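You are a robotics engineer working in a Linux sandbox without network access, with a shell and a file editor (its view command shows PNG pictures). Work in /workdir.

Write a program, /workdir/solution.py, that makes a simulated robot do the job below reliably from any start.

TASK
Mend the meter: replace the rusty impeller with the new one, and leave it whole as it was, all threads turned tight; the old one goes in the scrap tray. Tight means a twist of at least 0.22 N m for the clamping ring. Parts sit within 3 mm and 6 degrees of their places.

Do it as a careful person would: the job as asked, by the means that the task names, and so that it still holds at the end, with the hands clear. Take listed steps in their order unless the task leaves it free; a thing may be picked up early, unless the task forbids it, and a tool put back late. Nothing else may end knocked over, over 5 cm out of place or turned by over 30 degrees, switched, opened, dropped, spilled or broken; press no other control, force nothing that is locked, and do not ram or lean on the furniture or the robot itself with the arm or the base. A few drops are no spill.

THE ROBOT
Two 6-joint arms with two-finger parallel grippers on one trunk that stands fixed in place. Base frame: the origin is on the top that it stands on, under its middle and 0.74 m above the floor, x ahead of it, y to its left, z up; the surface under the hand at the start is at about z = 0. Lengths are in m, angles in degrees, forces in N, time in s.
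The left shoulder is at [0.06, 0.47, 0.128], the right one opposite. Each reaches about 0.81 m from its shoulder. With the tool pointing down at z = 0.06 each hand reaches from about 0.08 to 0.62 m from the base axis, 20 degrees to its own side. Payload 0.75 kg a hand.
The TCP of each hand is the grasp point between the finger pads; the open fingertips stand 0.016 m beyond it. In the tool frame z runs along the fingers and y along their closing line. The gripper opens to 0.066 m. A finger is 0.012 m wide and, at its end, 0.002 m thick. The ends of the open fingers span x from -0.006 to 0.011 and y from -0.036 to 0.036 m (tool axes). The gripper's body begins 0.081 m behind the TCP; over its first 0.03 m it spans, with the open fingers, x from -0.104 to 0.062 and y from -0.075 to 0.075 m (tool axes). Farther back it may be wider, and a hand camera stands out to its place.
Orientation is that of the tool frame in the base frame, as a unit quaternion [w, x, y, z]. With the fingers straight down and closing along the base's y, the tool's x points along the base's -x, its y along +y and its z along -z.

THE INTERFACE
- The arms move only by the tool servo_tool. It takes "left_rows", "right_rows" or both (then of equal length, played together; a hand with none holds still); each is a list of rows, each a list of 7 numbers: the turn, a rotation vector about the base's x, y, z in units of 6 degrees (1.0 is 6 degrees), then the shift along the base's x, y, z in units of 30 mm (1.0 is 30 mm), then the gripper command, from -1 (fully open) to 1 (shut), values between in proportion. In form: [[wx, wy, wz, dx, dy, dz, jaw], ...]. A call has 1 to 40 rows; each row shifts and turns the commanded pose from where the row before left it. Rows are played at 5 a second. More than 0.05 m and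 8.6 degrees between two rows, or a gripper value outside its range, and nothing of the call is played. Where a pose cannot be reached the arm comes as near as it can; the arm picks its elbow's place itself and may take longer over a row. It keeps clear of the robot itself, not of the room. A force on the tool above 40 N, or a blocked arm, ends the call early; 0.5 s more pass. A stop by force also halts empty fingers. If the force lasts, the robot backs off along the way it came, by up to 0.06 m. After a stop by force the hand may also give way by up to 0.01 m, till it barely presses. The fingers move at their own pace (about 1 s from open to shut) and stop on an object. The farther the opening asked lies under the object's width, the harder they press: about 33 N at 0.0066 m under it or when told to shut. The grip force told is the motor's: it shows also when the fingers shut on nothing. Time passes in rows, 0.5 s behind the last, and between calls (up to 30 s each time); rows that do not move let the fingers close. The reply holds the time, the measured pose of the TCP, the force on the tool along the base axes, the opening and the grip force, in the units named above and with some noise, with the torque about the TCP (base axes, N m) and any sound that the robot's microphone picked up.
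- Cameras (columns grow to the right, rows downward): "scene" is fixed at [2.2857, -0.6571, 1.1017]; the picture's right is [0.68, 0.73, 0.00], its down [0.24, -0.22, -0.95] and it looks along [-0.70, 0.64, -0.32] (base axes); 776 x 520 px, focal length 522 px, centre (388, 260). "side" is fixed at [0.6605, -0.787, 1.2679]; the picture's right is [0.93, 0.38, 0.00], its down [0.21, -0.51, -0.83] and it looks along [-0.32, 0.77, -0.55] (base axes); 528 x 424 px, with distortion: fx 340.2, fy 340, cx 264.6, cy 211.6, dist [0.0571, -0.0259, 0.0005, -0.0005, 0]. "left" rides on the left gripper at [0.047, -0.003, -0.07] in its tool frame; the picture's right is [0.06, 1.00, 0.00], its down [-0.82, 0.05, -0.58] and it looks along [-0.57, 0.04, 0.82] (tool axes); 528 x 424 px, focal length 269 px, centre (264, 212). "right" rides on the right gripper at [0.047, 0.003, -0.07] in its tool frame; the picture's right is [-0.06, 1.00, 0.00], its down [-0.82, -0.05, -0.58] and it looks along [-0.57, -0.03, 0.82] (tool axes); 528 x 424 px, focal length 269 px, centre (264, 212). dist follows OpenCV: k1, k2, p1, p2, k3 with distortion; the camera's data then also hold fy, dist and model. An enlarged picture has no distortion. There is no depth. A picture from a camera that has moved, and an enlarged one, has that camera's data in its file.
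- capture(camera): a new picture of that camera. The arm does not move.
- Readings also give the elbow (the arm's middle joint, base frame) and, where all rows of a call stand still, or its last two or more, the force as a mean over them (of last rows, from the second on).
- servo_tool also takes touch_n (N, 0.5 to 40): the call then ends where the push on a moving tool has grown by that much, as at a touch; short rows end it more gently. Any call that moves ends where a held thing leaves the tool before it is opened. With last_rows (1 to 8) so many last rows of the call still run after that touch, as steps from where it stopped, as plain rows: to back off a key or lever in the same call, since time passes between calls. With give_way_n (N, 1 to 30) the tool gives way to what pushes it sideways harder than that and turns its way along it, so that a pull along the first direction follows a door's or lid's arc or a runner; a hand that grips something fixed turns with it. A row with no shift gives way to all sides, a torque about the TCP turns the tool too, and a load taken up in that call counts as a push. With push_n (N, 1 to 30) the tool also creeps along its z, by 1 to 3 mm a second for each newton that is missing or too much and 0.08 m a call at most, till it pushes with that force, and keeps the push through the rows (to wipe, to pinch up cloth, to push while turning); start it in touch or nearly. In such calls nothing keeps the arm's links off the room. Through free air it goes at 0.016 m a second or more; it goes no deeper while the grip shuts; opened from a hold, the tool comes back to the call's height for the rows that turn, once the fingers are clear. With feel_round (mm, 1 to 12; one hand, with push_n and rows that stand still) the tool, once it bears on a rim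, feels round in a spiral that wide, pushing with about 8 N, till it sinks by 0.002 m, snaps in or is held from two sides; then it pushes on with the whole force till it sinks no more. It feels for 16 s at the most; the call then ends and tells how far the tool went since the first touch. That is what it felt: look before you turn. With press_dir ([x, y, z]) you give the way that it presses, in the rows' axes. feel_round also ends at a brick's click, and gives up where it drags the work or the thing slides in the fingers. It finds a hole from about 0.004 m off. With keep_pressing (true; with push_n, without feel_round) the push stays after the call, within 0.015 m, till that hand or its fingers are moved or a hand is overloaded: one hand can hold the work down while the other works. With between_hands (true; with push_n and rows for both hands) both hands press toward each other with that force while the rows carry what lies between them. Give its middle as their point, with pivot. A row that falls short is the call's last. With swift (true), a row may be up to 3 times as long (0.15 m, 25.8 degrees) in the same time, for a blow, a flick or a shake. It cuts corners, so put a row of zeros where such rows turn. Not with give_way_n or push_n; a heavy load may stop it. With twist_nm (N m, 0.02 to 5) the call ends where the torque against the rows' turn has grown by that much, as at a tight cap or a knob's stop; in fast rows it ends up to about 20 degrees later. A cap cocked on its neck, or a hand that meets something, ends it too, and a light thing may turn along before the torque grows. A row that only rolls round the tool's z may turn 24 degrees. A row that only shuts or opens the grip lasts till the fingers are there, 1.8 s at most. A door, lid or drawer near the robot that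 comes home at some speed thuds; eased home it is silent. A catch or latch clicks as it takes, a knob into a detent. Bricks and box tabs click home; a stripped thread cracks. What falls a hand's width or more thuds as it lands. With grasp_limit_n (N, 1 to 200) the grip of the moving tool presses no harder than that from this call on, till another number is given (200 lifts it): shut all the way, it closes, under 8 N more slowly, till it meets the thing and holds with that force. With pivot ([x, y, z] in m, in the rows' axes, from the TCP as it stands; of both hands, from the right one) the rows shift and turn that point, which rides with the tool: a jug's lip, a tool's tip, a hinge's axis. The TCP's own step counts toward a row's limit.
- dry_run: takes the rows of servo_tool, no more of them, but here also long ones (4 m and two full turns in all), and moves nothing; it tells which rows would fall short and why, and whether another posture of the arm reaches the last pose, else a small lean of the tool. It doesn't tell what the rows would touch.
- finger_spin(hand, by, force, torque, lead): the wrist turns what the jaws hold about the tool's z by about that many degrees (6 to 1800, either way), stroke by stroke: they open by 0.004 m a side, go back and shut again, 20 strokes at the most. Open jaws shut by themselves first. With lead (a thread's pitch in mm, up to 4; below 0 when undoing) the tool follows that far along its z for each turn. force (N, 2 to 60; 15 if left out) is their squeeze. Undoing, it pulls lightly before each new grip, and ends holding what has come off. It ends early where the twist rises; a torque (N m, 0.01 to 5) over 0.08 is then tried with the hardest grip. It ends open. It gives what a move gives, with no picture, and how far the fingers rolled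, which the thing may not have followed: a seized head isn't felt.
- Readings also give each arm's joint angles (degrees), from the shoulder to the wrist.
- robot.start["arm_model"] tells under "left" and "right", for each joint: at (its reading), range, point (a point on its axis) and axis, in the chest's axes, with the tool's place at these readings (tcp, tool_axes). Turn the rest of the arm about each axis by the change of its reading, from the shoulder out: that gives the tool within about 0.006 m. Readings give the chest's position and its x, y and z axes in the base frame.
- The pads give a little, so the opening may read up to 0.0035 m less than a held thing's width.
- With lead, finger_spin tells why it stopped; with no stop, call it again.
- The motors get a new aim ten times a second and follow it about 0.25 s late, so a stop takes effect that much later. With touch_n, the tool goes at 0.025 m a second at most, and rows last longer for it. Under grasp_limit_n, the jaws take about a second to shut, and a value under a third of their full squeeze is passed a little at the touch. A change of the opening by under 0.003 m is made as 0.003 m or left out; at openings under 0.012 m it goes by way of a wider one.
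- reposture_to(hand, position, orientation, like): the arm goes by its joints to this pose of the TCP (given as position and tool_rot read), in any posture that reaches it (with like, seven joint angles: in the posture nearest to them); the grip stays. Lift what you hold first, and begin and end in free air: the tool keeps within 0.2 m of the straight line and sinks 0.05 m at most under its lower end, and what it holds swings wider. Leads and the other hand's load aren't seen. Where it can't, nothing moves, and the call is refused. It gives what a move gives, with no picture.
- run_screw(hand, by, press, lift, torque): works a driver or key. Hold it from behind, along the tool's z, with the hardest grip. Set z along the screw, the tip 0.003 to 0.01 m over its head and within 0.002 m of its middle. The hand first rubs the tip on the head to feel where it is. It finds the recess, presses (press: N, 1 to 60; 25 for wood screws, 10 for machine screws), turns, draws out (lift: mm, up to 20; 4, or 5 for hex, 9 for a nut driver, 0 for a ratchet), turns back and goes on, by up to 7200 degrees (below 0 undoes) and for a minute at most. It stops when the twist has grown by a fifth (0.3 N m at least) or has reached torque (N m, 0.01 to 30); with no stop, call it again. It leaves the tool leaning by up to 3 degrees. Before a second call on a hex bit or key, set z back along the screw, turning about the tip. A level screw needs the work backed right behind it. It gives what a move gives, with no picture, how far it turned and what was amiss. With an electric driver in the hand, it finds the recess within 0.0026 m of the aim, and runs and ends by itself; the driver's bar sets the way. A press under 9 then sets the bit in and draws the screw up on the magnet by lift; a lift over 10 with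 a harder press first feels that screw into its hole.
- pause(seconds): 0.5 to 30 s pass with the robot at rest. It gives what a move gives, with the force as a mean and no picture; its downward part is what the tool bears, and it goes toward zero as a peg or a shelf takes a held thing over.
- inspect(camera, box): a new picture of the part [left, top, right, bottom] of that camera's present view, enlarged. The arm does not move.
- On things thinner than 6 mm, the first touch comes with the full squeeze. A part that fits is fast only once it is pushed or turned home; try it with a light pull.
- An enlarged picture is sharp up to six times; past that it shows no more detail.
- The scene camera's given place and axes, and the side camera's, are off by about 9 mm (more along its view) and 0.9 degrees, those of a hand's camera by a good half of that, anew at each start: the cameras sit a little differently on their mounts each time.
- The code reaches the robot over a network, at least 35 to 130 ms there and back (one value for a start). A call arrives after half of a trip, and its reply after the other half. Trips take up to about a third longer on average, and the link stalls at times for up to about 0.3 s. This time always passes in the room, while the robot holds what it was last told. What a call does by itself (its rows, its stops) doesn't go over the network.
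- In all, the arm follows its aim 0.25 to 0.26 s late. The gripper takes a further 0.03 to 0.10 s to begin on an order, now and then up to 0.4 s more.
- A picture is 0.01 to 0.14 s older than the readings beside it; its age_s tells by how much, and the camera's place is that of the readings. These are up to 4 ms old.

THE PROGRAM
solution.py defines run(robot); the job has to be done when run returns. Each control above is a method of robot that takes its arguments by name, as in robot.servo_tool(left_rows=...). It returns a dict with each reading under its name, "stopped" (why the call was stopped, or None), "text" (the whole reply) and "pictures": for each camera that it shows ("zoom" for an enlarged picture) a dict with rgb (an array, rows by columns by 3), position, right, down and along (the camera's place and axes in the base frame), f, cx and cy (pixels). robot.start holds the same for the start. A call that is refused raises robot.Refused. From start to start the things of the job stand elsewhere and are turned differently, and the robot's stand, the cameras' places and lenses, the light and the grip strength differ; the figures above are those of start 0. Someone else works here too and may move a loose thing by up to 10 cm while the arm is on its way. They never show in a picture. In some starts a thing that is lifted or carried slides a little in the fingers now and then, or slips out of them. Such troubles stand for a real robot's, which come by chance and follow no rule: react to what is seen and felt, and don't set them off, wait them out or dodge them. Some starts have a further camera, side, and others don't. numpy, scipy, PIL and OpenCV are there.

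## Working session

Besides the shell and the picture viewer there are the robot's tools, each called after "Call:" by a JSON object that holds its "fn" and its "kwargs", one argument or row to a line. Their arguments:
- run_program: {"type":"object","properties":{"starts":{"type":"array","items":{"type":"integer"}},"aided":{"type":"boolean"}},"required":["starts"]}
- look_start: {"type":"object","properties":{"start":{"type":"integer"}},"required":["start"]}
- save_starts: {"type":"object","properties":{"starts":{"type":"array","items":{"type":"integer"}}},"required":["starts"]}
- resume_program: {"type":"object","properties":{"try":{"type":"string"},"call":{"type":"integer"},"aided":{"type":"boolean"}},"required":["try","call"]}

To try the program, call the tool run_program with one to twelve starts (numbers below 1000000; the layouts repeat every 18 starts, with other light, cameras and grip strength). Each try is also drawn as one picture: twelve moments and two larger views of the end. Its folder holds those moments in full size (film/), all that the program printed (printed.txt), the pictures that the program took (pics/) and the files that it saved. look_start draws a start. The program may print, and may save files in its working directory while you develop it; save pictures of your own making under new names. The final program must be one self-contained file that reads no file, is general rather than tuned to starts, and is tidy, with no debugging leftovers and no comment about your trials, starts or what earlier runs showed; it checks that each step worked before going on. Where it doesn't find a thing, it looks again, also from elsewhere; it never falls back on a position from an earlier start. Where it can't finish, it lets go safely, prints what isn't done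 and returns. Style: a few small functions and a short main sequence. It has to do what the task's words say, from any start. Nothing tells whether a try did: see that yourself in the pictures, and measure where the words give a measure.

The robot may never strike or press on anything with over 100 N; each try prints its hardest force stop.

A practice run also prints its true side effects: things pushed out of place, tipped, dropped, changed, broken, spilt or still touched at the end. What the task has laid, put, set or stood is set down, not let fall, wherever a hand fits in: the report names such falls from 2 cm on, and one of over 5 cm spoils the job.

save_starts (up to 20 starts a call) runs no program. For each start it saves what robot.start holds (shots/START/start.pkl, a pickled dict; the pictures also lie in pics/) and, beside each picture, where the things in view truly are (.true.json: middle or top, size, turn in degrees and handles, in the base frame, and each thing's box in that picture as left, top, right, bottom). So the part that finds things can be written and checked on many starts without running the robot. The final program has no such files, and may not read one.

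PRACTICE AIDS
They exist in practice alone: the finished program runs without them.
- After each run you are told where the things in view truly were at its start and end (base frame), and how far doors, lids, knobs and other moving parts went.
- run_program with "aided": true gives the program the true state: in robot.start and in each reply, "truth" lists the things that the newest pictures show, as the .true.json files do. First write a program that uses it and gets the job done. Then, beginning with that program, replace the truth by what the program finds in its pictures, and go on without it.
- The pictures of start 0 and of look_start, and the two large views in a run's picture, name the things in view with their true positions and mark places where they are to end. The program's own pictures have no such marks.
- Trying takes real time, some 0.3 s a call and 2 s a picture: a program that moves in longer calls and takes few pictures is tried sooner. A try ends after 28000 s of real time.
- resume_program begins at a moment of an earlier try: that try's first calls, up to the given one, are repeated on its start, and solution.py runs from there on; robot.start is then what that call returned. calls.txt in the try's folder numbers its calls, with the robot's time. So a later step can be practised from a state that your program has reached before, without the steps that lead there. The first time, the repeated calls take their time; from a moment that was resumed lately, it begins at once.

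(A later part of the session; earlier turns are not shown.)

View /workdir/my/scene_0.png

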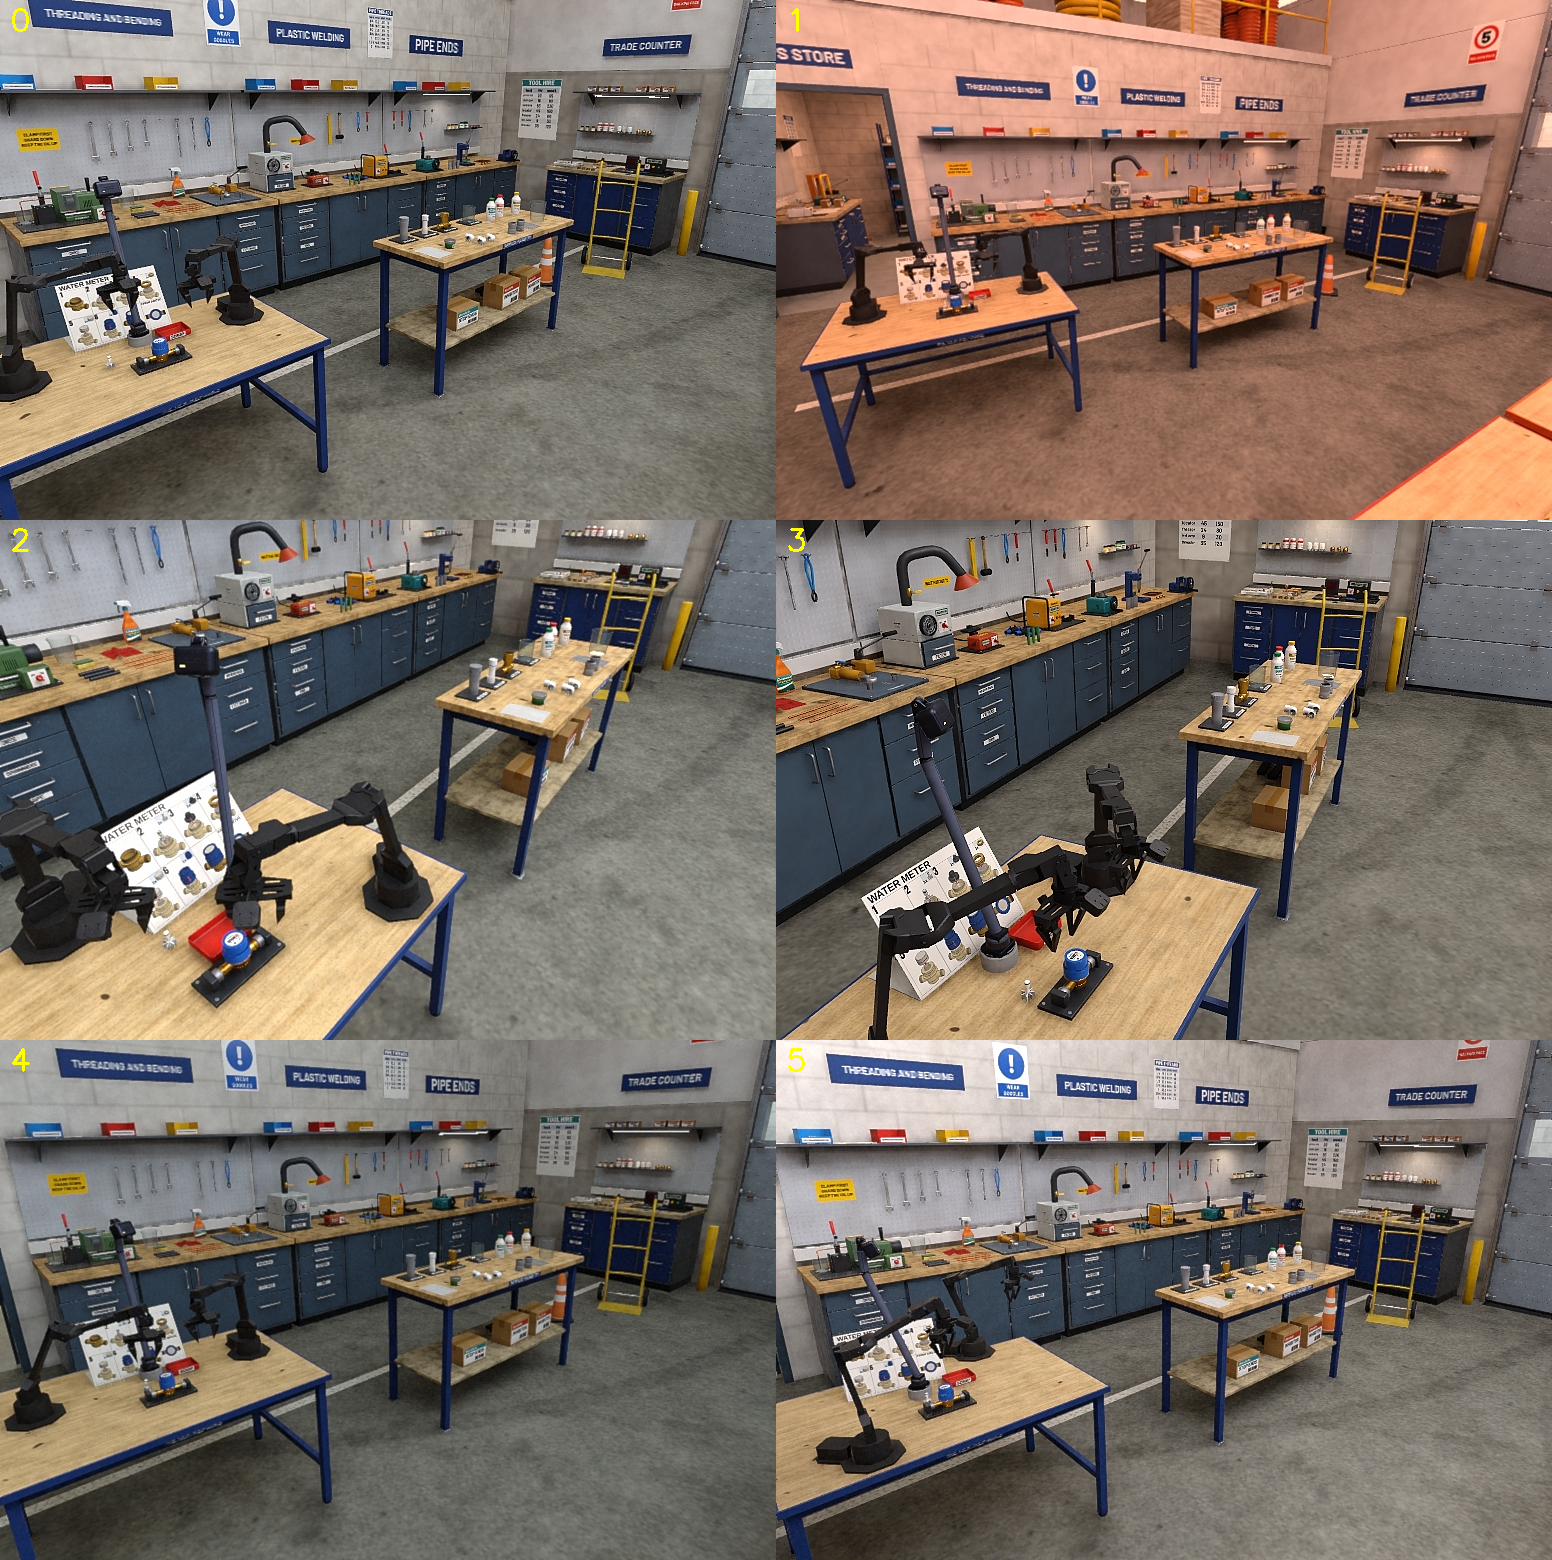

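View /workdir/my/scene_1.png

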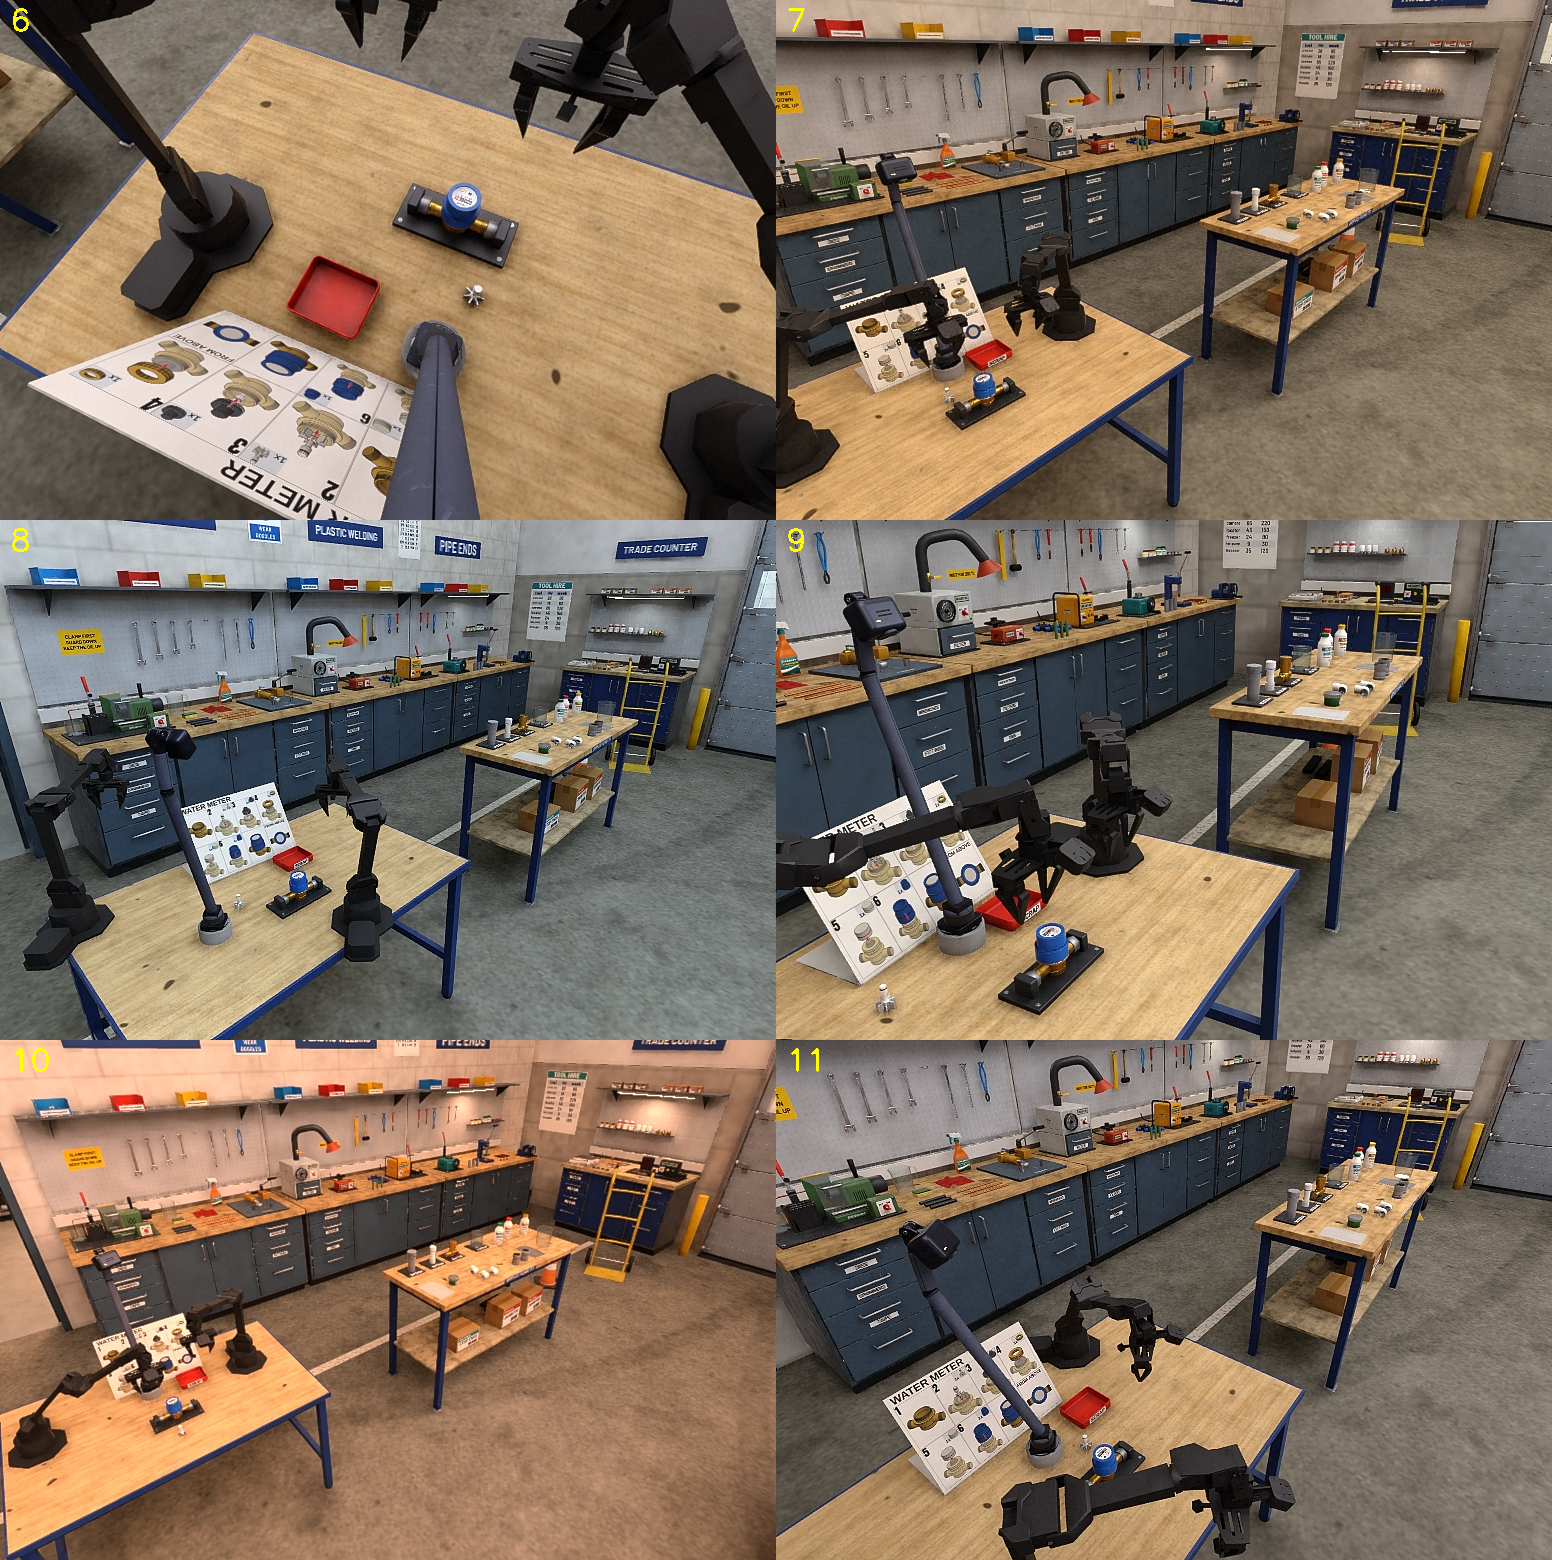

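View /workdir/my/scene_2.png

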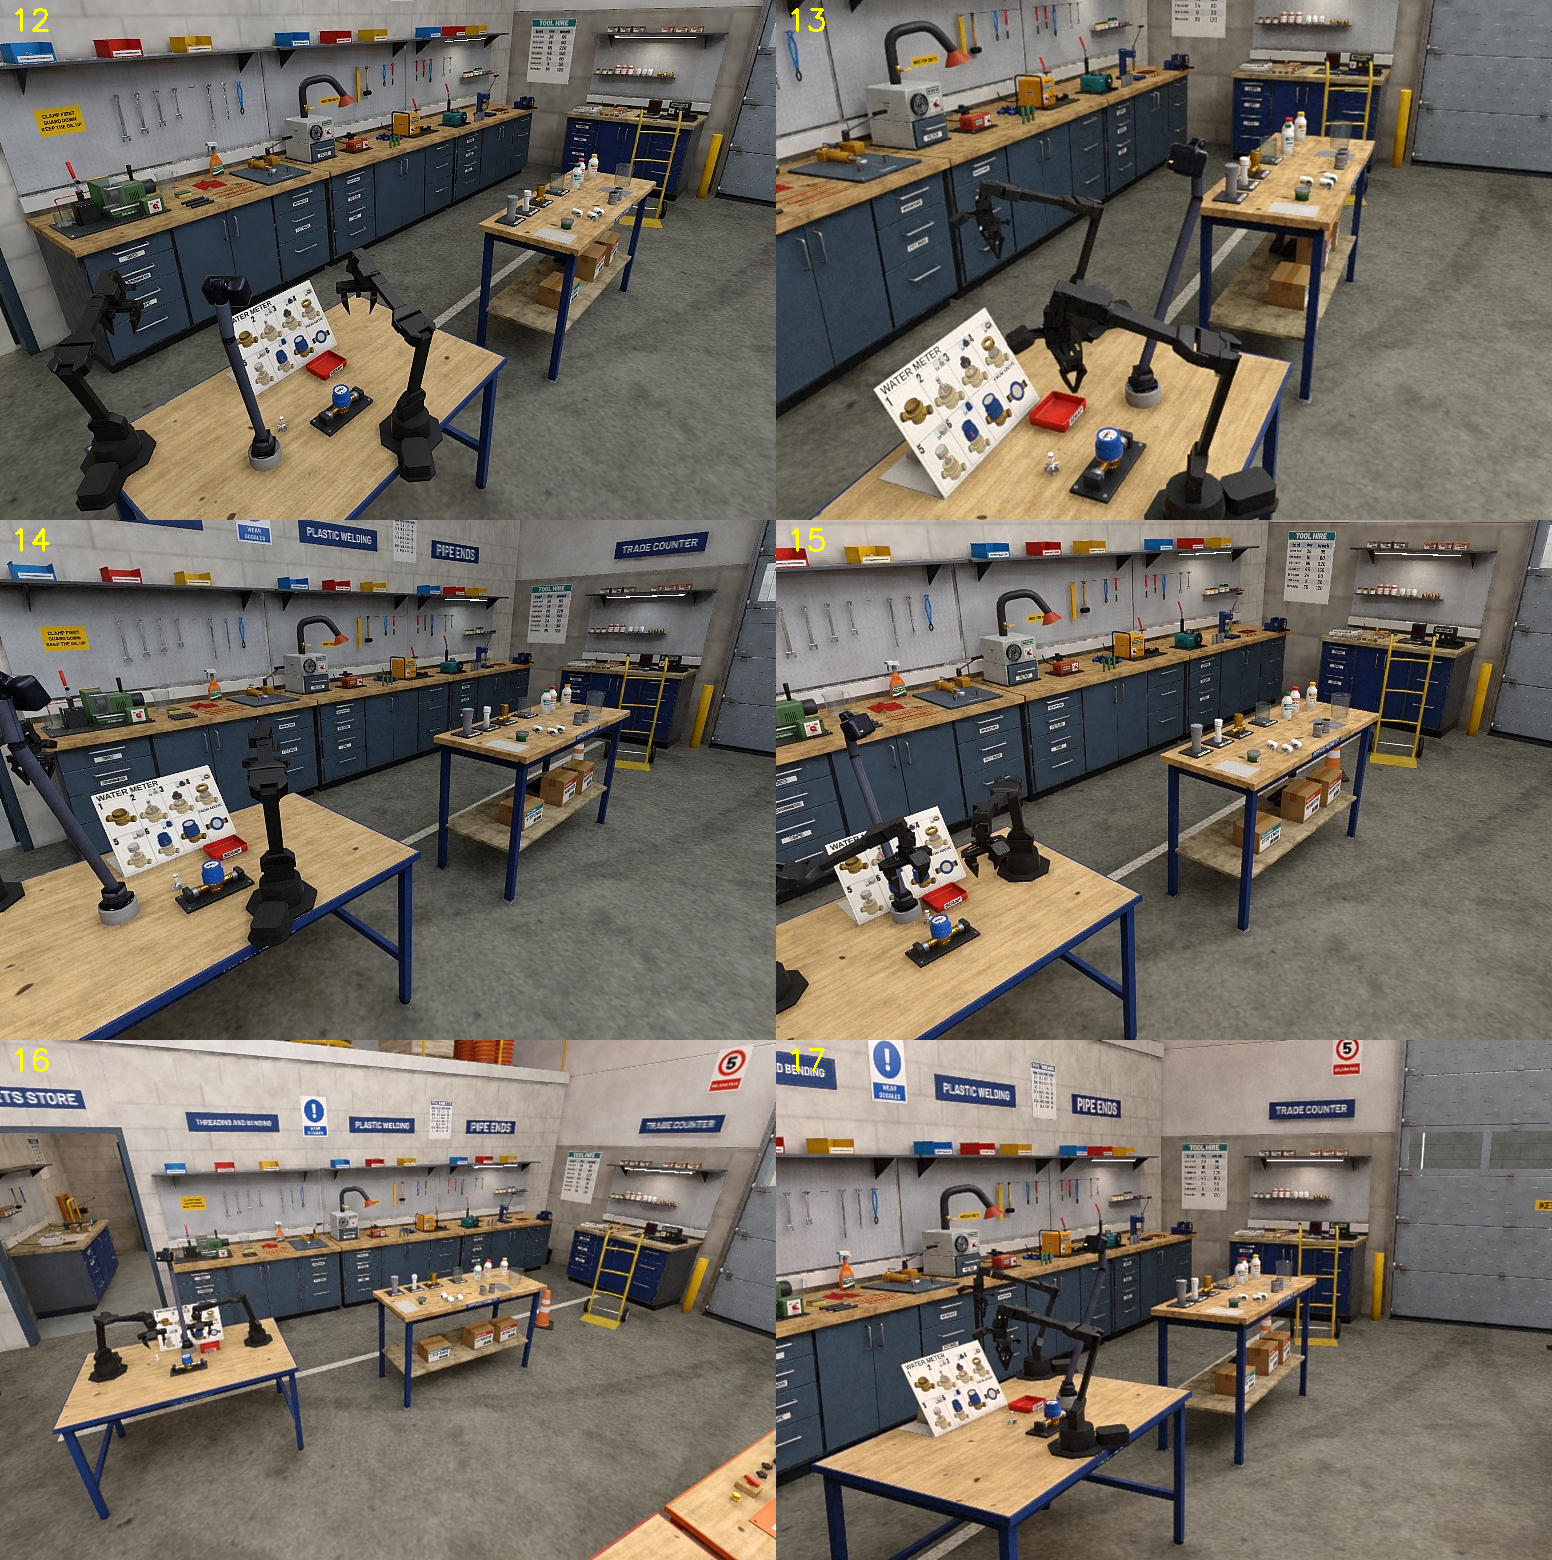

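```bash
cd /workdir; cat > solution.py <<'EOF'
import numpy as np, os, sys, time, pickle
from scipy.spatial.transform import Rotation as Rot
np.set_printoptions(precision=4, suppress=True, linewidth=200)
def pose(r,h):
    q=r[h+'_tool_rot']
    return np.array(r[h+'_position']), Rot.from_quat([q[1],q[2],q[3],q[0]])
def run(robot):
    print(os.getcwd(), os.listdir('.'), os.path.exists('/workdir/solution.py'))
    r=robot.start
    h='right'
    def show(tag,r):
        p,R=pose(r,h)
        print(tag, r['time_s'], p, (R*Rot.from_quat([0,1,0,0]).inv()).as_rotvec(degrees=True), r[h+'_force'], r[h+'_moment'], r[h+'_joint angles'], r['stopped'], list(r['pictures'].keys()) if 'pictures' in r else None)
    show('start',r)
    t=time.time()
    r=robot.servo_tool(right_rows=[[0,0,0,0,0,0,-1]]*2); show('zero',r); print(r['text']); print(time.time()-t)
    for i in range(2):
        r=robot.servo_tool(right_rows=[[0,0,0,0,0,0,-1]]*2); show('zero',r)
    for d in [(0,1,0),(0,1,0),(0,-1,0),(0,0,-1),(0,0,-1),(0,0,1),(-1,0,0),(1,0,0)]:
        r=robot.servo_tool(right_rows=[[0,0,0,d[0]/2,d[1]/2,d[2]/2,-1]]*2); show(str(d),r)
    r=robot.pause(seconds=1); show('pause',r)
    for d in [(0,1,0)]*5+[(0,-1,0)]*5+[(0,0,1)]*5+[(0,0,-1)]*5+[(1,0,0)]*5+[(-1,0,0)]*5:
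        r=robot.servo_tool(right_rows=[[0,0,0,d[0]/30,d[1]/30,d[2]/30,-1]]); show(str(d)+'mm',r)
    print(time.time()-t)
    r=robot.capture(camera='right'); print(r.keys()); print(r['text']);print(time.time()-t)
    r=robot.dry_run(right_rows=[[0,0,0,0,0,-3,-1],[0,0,0,0,20,0,-1]]); print(r)
EOF
```

```text
(no output)
```

Call:
{"fn": "run_program", "kwargs": {
  "starts": [0]
}}

```text
start 0: the program ran to its end; ended at 35 s after 44 calls; force stops 0; side effects: none; picture: runs/003_start0/film.png
truly, at the start (base frame, m): new impeller middle [0.141, -0.167, 0.025], turned 99.0 degrees; meter register middle [0.245, 0.0, 0.087], turned 90.0 degrees; meter hood middle [0.245, 0.0, 0.077], turned 90.0 degrees; scrap top [0.02, 0.14, 0.004], turned 90.0 degrees; scrap tray middle [0.02, 0.14, 0.015], turned 90.0 degrees
truly, at the end (base frame, m): new impeller middle [0.141, -0.167, 0.025], turned 99.0 degrees; meter register middle [0.245, 0.0, 0.087], turned 90.0 degrees; meter hood middle [0.245, 0.0, 0.077], turned 90.0 degrees; scrap top [0.02, 0.14, 0.004], turned 90.0 degrees; scrap tray middle [0.02, 0.14, 0.015], turned 90.0 degrees
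7] None []
(0, 0, -1)mm 25.6 [ 0.2606 -0.0897  0.2594] [-1.4896  0.6875  0.4583] [2.4, 4.7, 1.7] [-0.16, 0.09, -0.1] [62.2, 16.4, 0.0, 62.1, 0.0, 103.2, 61.7] None []
(0, 0, -1)mm 26.4 [ 0.2612 -0.0893  0.2591] [-1.2604  0.5729  0.4583] [5.3, 10.4, 5.4] [-0.1, 0.08, -0.07] [62.2, 16.4, 0.0, 62.1, 0.0, 102.9, 61.7] None []
(0, 0, -1)mm 27.1 [ 0.2613 -0.089   0.256 ] [-1.375   0.6875  0.4583] [5.8, 10.8, 5.7] [-0.11, 0.08, -0.09] [62.2, 16.4, 0.0, 62.7, 0.0, 102.5, 61.7] None []
(1, 0, 0)mm 27.9 [ 0.2613 -0.0891  0.256 ] [-1.375   0.6875  0.4583] [1.4, 6.5, 2.5] [-0.06, 0.07, -0.13] [62.2, 16.4, 0.0, 62.8, 0.0, 102.5, 61.7] None []
(1, 0, 0)mm 28.6 [ 0.2615 -0.0892  0.256 ] [-1.375   0.6875  0.5729] [3.6, 6.8, 3.0] [-0.07, 0.05, -0.13] [62.1, 16.3, 0.0, 62.8, 0.0, 102.5, 61.6] None []
(1, 0, 0)mm 29.4 [ 0.2617 -0.0896  0.2562] [-1.375   0.6875  0.5729] [0.4, 2.4, -0.1] [0.05, 0.01, -0.07] [62.1, 16.3, 0.0, 62.8, 0.0, 102.5, 61.6] None []
(1, 0, 0)mm 30.1 [ 0.2628 -0.0903  0.2562] [-1.375   0.6875  0.5729] [-3.0, -3.5, -4.8] [0.09, -0.06, -0.14] [61.9, 16.3, 0.0, 62.8, 0.0, 102.5, 61.4] None []
(1, 0, 0)mm 30.9 [ 0.2638 -0.0909  0.2565] [-1.375   0.6875  0.5729] [-3.6, -4.6, -4.5] [0.12, -0.08, -0.12] [61.8, 16.3, 0.0, 62.7, 0.0, 102.5, 61.3] None []
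(-1, 0, 0)mm 31.7 [ 0.264  -0.0909  0.2566] [-1.375   0.6875  0.4583] [-3.4, -3.8, -4.0] [0.14, -0.07, -0.1] [61.8, 16.3, 0.0, 62.7, 0.0, 102.5, 61.3] None []
(-1, 0, 0)mm 32.4 [ 0.2641 -0.0909  0.2566] [-1.375   0.6875  0.4583] [-2.1, -2.5, -1.8] [0.09, -0.06, -0.04] [61.7, 16.3, 0.0, 62.7, 0.0, 102.5, 61.2] None []
(-1, 0, 0)mm 33.2 [ 0.264  -0.091   0.2568] [-1.375   0.6875  0.4583] [-2.4, -2.9, -3.5] [0.13, -0.03, 0.02] [61.7, 16.3, 0.0, 62.7, 0.0, 102.6, 61.2] None []
(-1, 0, 0)mm 34.0 [ 0.264  -0.091   0.2568] [-1.375   0.6875  0.4583] [1.4, 1.1, -0.5] [0.03, 0.0, 0.05] [61.7, 16.3, 0.0, 62.7, 0.0, 102.6, 61.2] None []
(-1, 0, 0)mm 34.7 [ 0.264  -0.091   0.2569] [-1.375   0.6875  0.4583] [3.2, 6.7, 1.7] [-0.03, 0.02, 0.09] [61.8, 16.3, 0.0, 62.7, 0.0, 102.6, 61.2] None []
25.592809438705444
dict_keys(['stopped', 'text', 'taken', 'pictures'])
taken
26.97924828529358
{'stopped': None, 'text': 'right hand would fall short: row 2 (row 2: the arm is stretched; short by 0.464 m and 0.0 degrees; no clear posture reaches the last pose from here)', 'right hand would fall short': 'row 2 (row 2: the arm is stretched; short by 0.464 m and 0.0 degrees; no clear posture reaches the last pose from here)', 'pictures': {}}
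```

```bash
cd /workdir; d=$(ls -d runs/* | tail -1); cat $d/printed.txt | cut -c1-1500; ls $d $d/pics
```

```text
/workdir/runs/003_start0 ['.link', 'solution.py', 'printed.txt', 'pics'] True
start 0.0 [ 0.262  -0.121   0.2896] [-1.0313  0.6875  0.4583] [-0.7, -0.6, -0.6] [0.01, -0.01, -0.01] [59.9, 11.5, 0.0, 63.1, 0.1, 106.6, 59.4] None ['scene', 'right', 'left', 'side']
zero 1.0 [ 0.2615 -0.121   0.2897] [-1.1458  0.9167  0.5729] [-2.4, -3.8, -3.4] [0.07, -0.13, -0.05] [59.9, 11.5, 0.0, 63.1, 0.3, 106.7, 59.4] None []
time_s: 1.0
left_position: [0.3215, 0.1475, 0.2517]
left_tool_rot: [-0.005, 0.003, 1.0, 0.008]
left_force: [3.1, -3.7, 4.1]
left_mean force: [2.59, -2.94, 2.48]
left_moment: [0.04, 0.11, -0.04]
left_grip_width: 0.066
left_grasp_force: 0.1
left_joint angles: [51.0, 12.3, 0.0, 69.5, -0.1, 99.3, 50.7]
left_elbow: [0.137, 0.3749, 0.4091]
right_position: [0.2615, -0.121, 0.2897]
right_tool_rot: [-0.008, -0.005, 1.0, -0.01]
right_force: [-2.4, -3.8, -3.4]
right_mean force: [-1.81, -2.62, -2.39]
right_moment: [0.07, -0.13, -0.05]
right_grip_width: 0.066
right_grasp_force: 0.1
right_joint angles: [59.9, 11.5, 0.0, 63.1, 0.3, 106.7, 59.4]
right_elbow: [0.1189, -0.3681, 0.4101]
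right joints allow a turn about the tool's z of: [110.0, -230.0]
chest position: [0.0001, -0.0, 0.1279]
chest axes: [[1.0, 0.0, 0.0], [0.0, 1.0, 0.0], [0.0, 0.0, 1.0]]
0.6725678443908691
zero 1.9 [ 0.2615 -0.121   0.2897] [-1.1458  0.9167  0.5729] [-1.7, -2.9, -2.4] [0.05, -0.1, -0.02] [59.9, 11.5, 0.0, 63.1, 0.3, 106.7, 59.4] None []
zero 2.9 [ 0.2615 -0.121   0.2898] [-1.0313  0.9167  0.4583] [-1.8, -2.1, -1.7] [0.05, -0.1, -0.06] [59.9, 11.5, 0.0, 63.1, 0.3, 106.7, 59.4] None []
(0, 1, 0) 3.8 [ 0.2614 -0.0935  0.2879] [-1.1459  0.5729  0.5729] [-5.5, -12.9, -8.4] [0.14, 0.03, 0.15] [61.8, 17.2, 0.0, 55.1, 0.0, 108.9, 61.2] None []
(0, 1, 0) 4.8 [ 0.2611 -0.0633  0.2879] [-1.1459  0.5729  0.5729] [-6.7, -15.3, -10.3] [0.12, -0.04, 0.12] [63.7, 24.9, 0.0, 43.1, 0.0, 113.4, 63.0] None []
(0, -1, 0) 5.7 [ 0.2616 -0.0863  0.2842] [-1.4896  0.8021  0.3437] [7.1, 14.3, 7.8] [-0.09, 0.09, -0.09] [62.3, 18.9, 0.0, 53.4, 0.0, 109.4, 61.9] None []
(0, 0, -1) 6.7 [ 0.261  -0.0874  0.2559] [-1.6041  0.8021  0.4583] [5.8, 13.9, 6.0] [-0.08, 0.11, -0.11] [62.3, 16.9, 0.0, 62.1, 0.0, 102.9, 61.8] None []
(0, 0, -1) 7.6 [ 0.2613 -0.0891  0.2254] [-1.6041  0.8021  0.4583] [5.6, 12.8, 5.2] [-0.09, 0.05, -0.08] [62.2, 15.6, 0.0, 69.8, 0.0, 96.4, 61.7] None []
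(0, 0, 1) 8.6 [ 0.2596 -0.0921  0.2571] [-1.2604  0.6875  0.4583] [-5.0, -9.5, -6.5] [0.08, 0.0, -0.04] [62.2, 15.5, 0.0, 63.8, 0.0, 102.2, 61.6] None []
(-1, 0, 0) 9.5 [ 0.2331 -0.0893  0.2558] [-1.4896  0.6875  0.5729] [6.4, 11.2, 5.8] [-0.11, 0.09, 0.11] [65.6, 13.6, 0.0, 66.9, 0.0, 101.2, 64.9] None []
(1, 0, 0) 10.5 [ 0.2584 -0.0925  0.2596] [-1.2604  0.5729  0.3438] [-5.9, -10.7, -7.4] [0.16, 0.0, -0.12] [62.3, 15.3, 0.0, 63.7, 0.0, 102.4, 61.9] None []
pause 12.0 [ 0.2586 -0.0923  0.2599] [-1.2604  0.5729  0.3438] [-5.5, -10.8, -6.2] [0.11, -0.01, -0.13] [62.3, 15.4, 0.0, 63.5, 0.0, 102.4, 61.9] None []
(0, 1, 0)mm 12.8 [ 0.2591 -0.0918  0.2592] [-1.1459  0.5729  0.4583] [-7.5, -11.8, -7.3] [0.15, -0.05, -0.14] [62.3, 15.5, 0.0, 63.4, 0.0, 102.5, 61.8] None []
(0, 1, 0)mm 13.5 [ 0.2595 -0.0911  0.2591] [-1.1459  0.5729  0.4583] [-6.9, -12.2, -7.4] [0.16, -0.01, -0.04] [62.2, 15.7, 0.0, 63.1, 0.0, 102.5, 61.8] None []
(0, 1, 0)mm 14.3 [ 0.26   -0.0901  0.2596] [-1.1459  0.5729  0.4583] [-5.7, -10.6, -7.7] [0.13, -0.04, -0.08] [62.2, 16.0, 0.0, 62.6, 0.0, 102.7, 61.8] None []
(0, 1, 0)mm 15.0 [ 0.2607 -0.0893  0.2593] [-1.1459  0.5729  0.4583] [-5.8, -10.5, -7.9] [0.11, -0.02, -0.04] [62.2, 16.2, 0.0, 62.3, 0.0, 102.8, 61.8] None []
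(0, 1, 0)mm 15.8 [ 0.2609 -0.0889  0.259 ] [-1.1459  0.5729  0.4583] [-5.7, -11.7, -7.5] [0.13, -0.02, 0.02] [62.2, 16.3, 0.0, 62.2, 0.0, 102.8, 61.8] None []
(0, -1, 0)mm 16.5 [ 0.261  -0.0884  0.2597] [-1.1459  0.5729  0.4583] [-2.6, -4.2, -2.3] [-0.07, 0.07, -0.01] [62.2, 16.5, 0.0, 61.9, 0.0, 103.0, 61.8] None []
(0, -1, 0)mm 17.4 [ 0.2611 -0.0882  0.2597] [-1.1459  0.4583  0.4583] [-0.1, 1.2, 1.8] [-0.14, 0.12, -0.08] [62.2, 16.5, 0.0, 61.9, 0.0, 102.9, 61.8] None []
(0, -1, 0)mm 18.1 [ 0.2613 -0.0879  0.2596] [-1.1459  0.4583  0.4583] [4.3, 7.0, 5.0] [-0.1, 0.09, -0.07] [62.2, 16.5, 0.0, 61.9, 0.0, 102.8, 61.8] None []
(0, -1, 0)mm 18.9 [ 0.2613 -0.0879  0.2595] [-1.1459  0.4583  0.4583] [2.2, 7.0, 6.2] [-0.1, 0.06, -0.1] [62.2, 16.5, 0.0, 62.0, 0.0, 102.8, 61.8] None []
(0, -1, 0)mm 19.6 [ 0.2609 -0.0881  0.2583] [-1.1459  0.5729  0.4583] [4.1, 9.2, 4.4] [0.01, 0.03, -0.15] [62.2, 16.4, 0.0, 62.2, 0.0, 102.7, 61.7] None []
(0, 0, 1)mm 20.4 [ 0.2609 -0.0882  0.2583] [-1.1459  0.5729  0.4583] [3.6, 9.8, 4.0] [0.01, 0.02, -0.07] [62.2, 16.4, 0.0, 62.3, 0.0, 102.7, 61.7] None []
(0, 0, 1)mm 21.1 [ 0.2609 -0.0884  0.2583] [-1.2604  0.5729  0.4583] [3.1, 6.5, 2.0] [0.15, -0.02, -0.04] [62.2, 16.4, 0.0, 62.3, 0.0, 102.7, 61.7] None []
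(0, 0, 1)mm 21.9 [ 0.2608 -0.0892  0.2582] [-1.375   0.6875  0.4583] [1.7, 3.1, 0.7] [0.11, -0.05, -0.07] [62.2, 16.4, 0.0, 62.3, 0.0, 102.9, 61.7] None []
(0, 0, 1)mm 22.6 [ 0.2606 -0.09    0.2581] [-1.6041  0.8021  0.4583] [-1.3, -1.3, -3.1] [0.09, -0.08, -0.09] [62.2, 16.4, 0.0, 62.3, 0.0, 103.1, 61.7] None []
(0, 0, 1)mm 23.4 [ 0.2603 -0.0902  0.2589] [-1.7187  0.9166  0.4583] [-3.1, -5.4, -6.8] [0.15, -0.05, -0.06] [62.2, 16.4, 0.0, 62.1, 0.0, 103.4, 61.7] None []
(0, 0, -1)mm 24.1 [ 0.2604 -0.0902  0.2591] [-1.7187  0.8021  0.4583] [-3.1, -6.6, -6.2] [0.09, -0.01, -0.04] [62.2, 16.4, 0.0, 62.1, 0.0, 103.4, 61.7] None []
(0, 0, -1)mm 24.9 [ 0.2606 -0.0899  0.2592] [-1.6041  0.8021  0.4583] [1.5, 3.4, 0.2] [-0.1, 0.1, -0.1] [62.2, 16.4, 0.0, 62.1, 0.0, 103.3, 61.7] None []
(0, 0, -1)mm 25.6 [ 0.2606 -0.0897  0.2594] [-1.4896  0.6875  0.4583] [2.4, 4.7, 1.7] [-0.16, 0.09, -0.1] [62.2, 16.4, 0.0, 62.1, 0.0, 103.2, 61.7] None []
(0, 0, -1)mm 26.4 [ 0.2612 -0.0893  0.2591] [-1.2604  0.5729  0.4583] [5.3, 10.4, 5.4] [-0.1, 0.08, -0.07] [62.2, 16.4, 0.0, 62.1, 0.0, 102.9, 61.7] None []
(0, 0, -1)mm 27.1 [ 0.2613 -0.089   0.256 ] [-1.375   0.6875  0.4583] [5.8, 10.8, 5.7] [-0.11, 0.08, -0.09] [62.2, 16.4, 0.0, 62.7, 0.0, 102.5, 61.7] None []
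(1, 0, 0)mm 27.9 [ 0.2613 -0.0891  0.256 ] [-1.375   0.6875  0.4583] [1.4, 6.5, 2.5] [-0.06, 0.07, -0.13] [62.2, 16.4, 0.0, 62.8, 0.0, 102.5, 61.7] None []
(1, 0, 0)mm 28.6 [ 0.2615 -0.0892  0.256 ] [-1.375   0.6875  0.5729] [3.6, 6.8, 3.0] [-0.07, 0.05, -0.13] [62.1, 16.3, 0.0, 62.8, 0.0, 102.5, 61.6] None []
(1, 0, 0)mm 29.4 [ 0.2617 -0.0896  0.2562] [-1.375   0.6875  0.5729] [0.4, 2.4, -0.1] [0.05, 0.01, -0.07] [62.1, 16.3, 0.0, 62.8, 0.0, 102.5, 61.6] None []
(1, 0, 0)mm 30.1 [ 0.2628 -0.0903  0.2562] [-1.375   0.6875  0.5729] [-3.0, -3.5, -4.8] [0.09, -0.06, -0.14] [61.9, 16.3, 0.0, 62.8, 0.0, 102.5, 61.4] None []
(1, 0, 0)mm 30.9 [ 0.2638 -0.0909  0.2565] [-1.375   0.6875  0.5729] [-3.6, -4.6, -4.5] [0.12, -0.08, -0.12] [61.8, 16.3, 0.0, 62.7, 0.0, 102.5, 61.3] None []
(-1, 0, 0)mm 31.7 [ 0.264  -0.0909  0.2566] [-1.375   0.6875  0.4583] [-3.4, -3.8, -4.0] [0.14, -0.07, -0.1] [61.8, 16.3, 0.0, 62.7, 0.0, 102.5, 61.3] None []
(-1, 0, 0)mm 32.4 [ 0.2641 -0.0909  0.2566] [-1.375   0.6875  0.4583] [-2.1, -2.5, -1.8] [0.09, -0.06, -0.04] [61.7, 16.3, 0.0, 62.7, 0.0, 102.5, 61.2] None []
(-1, 0, 0)mm 33.2 [ 0.264  -0.091   0.2568] [-1.375   0.6875  0.4583] [-2.4, -2.9, -3.5] [0.13, -0.03, 0.02] [61.7, 16.3, 0.0, 62.7, 0.0, 102.6, 61.2] None []
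(-1, 0, 0)mm 34.0 [ 0.264  -0.091   0.2568] [-1.375   0.6875  0.4583] [1.4, 1.1, -0.5] [0.03, 0.0, 0.05] [61.7, 16.3, 0.0, 62.7, 0.0, 102.6, 61.2] None []
(-1, 0, 0)mm 34.7 [ 0.264  -0.091   0.2569] [-1.375   0.6875  0.4583] [3.2, 6.7, 1.7] [-0.03, 0.02, 0.09] [61.8, 16.3, 0.0, 62.7, 0.0, 102.6, 61.2] None []
25.592809438705444
dict_keys(['stopped', 'text', 'taken', 'pictures'])
taken
26.97924828529358
{'stopped': None, 'text': 'right hand would fall short: row 2 (row 2: the arm is stretched; short by 0.464 m and 0.0 degrees; no clear posture reaches the last pose from here)', 'right hand would fall short': 'row 2 (row 2: the arm is stretched; short by 0.464 m and 0.0 degrees; no clear posture reaches the last pose from here)', 'pictures': {}}
runs/003_start0:
calls.txt
film
film.png
pics
printed.txt
solution.py

runs/003_start0/pics:
000_left.json
000_left.png
000_right.json
000_right.png
000_scene.json
000_scene.png
000_side.json
000_side.png
049_right.json
049_right.png
```

```bash
cd /workdir; mkdir -p dev; cat > dev/lib0.py <<'EOF'
import numpy as np, pickle, time
from scipy.spatial.transform import Rotation as Rot
np.set_printoptions(precision=4, suppress=True, linewidth=200)
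DOWN=np.array([[-1,0,0],[0,1,0],[0,0,-1.]])
def rv(v): return Rot.from_rotvec(v).as_matrix()
def lg(R): return Rot.from_matrix(R).as_rotvec()
def Rz(d): return rv([0,0,np.radians(d)])
def down(yaw,pitch=0,roll=0): return Rz(yaw)@rv([0,np.radians(pitch),0])@rv([np.radians(roll),0,0])@DOWN
def pose(r,h):
    q=r[h+'_tool_rot']
    return np.array(r[h+'_position']), Rot.from_quat([q[1],q[2],q[3],q[0]]).as_matrix()
class Log:
    def __init__(s,robot):
        s.robot=robot; s.start=robot.start; s.Refused=robot.Refused; s.log=[]; s.last=dict(robot.start); s.f=open('log.txt','w'); s.extra={}
        s.log.append(dict(name='start',kw={},r=s.strip(robot.start),extra={}))
    def strip(s,r): return {k:v for k,v in r.items()}
    def say(s,*a): print(*a,file=s.f,flush=True)
    def __getattr__(s,n):
        def call(**kw):
            r=getattr(s.robot,n)(**kw)
            if 'time_s' in r: s.last=r
            s.log.append(dict(name=n,kw=kw,r=s.strip(r),extra=dict(s.extra),last={k:v for k,v in s.last.items() if k!='pictures'}))
            return r
        return call
    def save(s): pickle.dump(s.log,open('log.pkl','wb'))
class Arm:
    def __init__(s,robot,h):
        s.robot=robot; s.h=h; s.p,s.R=pose(robot.start,h); s.jaw=-1
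        if robot.start[h+'_grasp_force']>5: s.jaw=1
    def read(s): return pose(s.robot.last,s.h)
    def rows(s,p,R,jaw,v=0.03,w=6):
        d=p-s.p; a=np.degrees(lg(R@s.R.T))
        n=max(1,int(np.ceil(max(np.linalg.norm(d)/v,np.linalg.norm(a)/w))))
        s.p=np.array(p,float); s.R=R; s.jaw=jaw
        return [[*(a/6/n),*(d/0.03/n),jaw] for _ in range(n)]
    def play(s,rows,**kw):
        s.robot.extra[s.h]=(s.p.copy(),s.R.copy())
        rows=[[float(x) for x in r] for r in rows]
        for i in range(0,len(rows),40):
            r=s.robot.servo_tool(**{s.h+'_rows':rows[i:i+40]},**kw)
            if r['stopped']: s.robot.say('STOP',r['stopped']); break
        return r
    def move(s,p,R=None,jaw=None,v=0.03,w=6,**kw):
        return s.play(s.rows(np.array(p,float),s.R if R is None else R,s.jaw if jaw is None else jaw,v,w),**kw)
    def show(s,tag=''):
        r=s.robot.last; h=s.h; p,R=s.read()
        s.robot.say(tag,'t',r['time_s'],'p',p,'err',np.round((p-s.p)*1000,1),np.round(np.degrees(lg(R@s.R.T)),1),'F',r[h+'_force'],'M',r[h+'_moment'],'w',r[h+'_grip_width'],r[h+'_grasp_force'],r['stopped'])
    def snap(s): return s.robot.capture(camera=s.h)
EOF
cat > solution.py <<'EOF'
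import sys; sys.path.insert(0,'/workdir/dev')
from lib0 import *
def run(robot):
    robot=Log(robot)
    try: go(robot)
    finally: robot.save()
def go(robot):
    L,R=Arm(robot,'left'),Arm(robot,'right')
    L.move([0.3,0.42,0.3]); 
    M=np.array([0.245,0,0])
    for j in (-1,-0.5,0,0.5,1,-1):
        R.move(R.p,jaw=j); R.play([[0]*6+[j]]*4); R.show('jaw'); R.snap()
    for off,yaw,pitch,roll in [((-0.08,-0.04,0.24),0,0,0),((-0.04,0,0.19),0,0,0),((-0.02,0,0.14),0,0,0),((0,0,0.135),0,0,0),((0,0,0.135),45,0,0),((0,0,0.135),90,0,0),((0,-0.08,0.16),90,0,0),((0,0,0.135),135,0,0),((0,0,0.135),180,0,0),((0.04,0,0.17),180,0,0),((0,0,0.135),90,0,0),((0,0,0.135),0,0,0),((0,0,0.135),-45,0,0),((0,0,0.135),-90,0,0),((0,0,0.135),0,0,0),((0,0,0.18),0,30,0),((0,-0.05,0.16),0,20,0),((-0.07,-0.05,0.13),30,0,0),((-0.07,-0.12,0.1),60,0,0),((0,-0.17,0.1),90,0,0),((0.08,-0.12,0.1),130,0,0),((0.1,-0.05,0.12),160,0,0)]:
        R.move(M+off,down(yaw,pitch,roll)); R.show(str((off,yaw))); R.snap()
EOF
```

```text
(no output)
```

Call:
{"fn": "run_program", "kwargs": {
  "starts": [0],
  "aided": true
}}

```text
start 0: the program ran to its end; ended at 60 s after 63 calls; force stops 0; side effects: none; picture: runs/004_start0/film.png
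truly, at the start (base frame, m): new impeller middle [0.141, -0.167, 0.025], turned 99.0 degrees; meter register middle [0.245, 0.0, 0.087], turned 90.0 degrees; meter hood middle [0.245, 0.0, 0.077], turned 90.0 degrees; scrap top [0.02, 0.14, 0.004], turned 90.0 degrees; scrap tray middle [0.02, 0.14, 0.015], turned 90.0 degrees
truly, at the end (base frame, m): new impeller middle [0.141, -0.167, 0.025], turned 99.0 degrees; meter register middle [0.245, 0.0, 0.087], turned 90.0 degrees; meter hood middle [0.245, 0.0, 0.077], turned 90.0 degrees; scrap top [0.02, 0.14, 0.004], turned 90.0 degrees; scrap tray middle [0.02, 0.14, 0.015], turned 90.0 degrees
```

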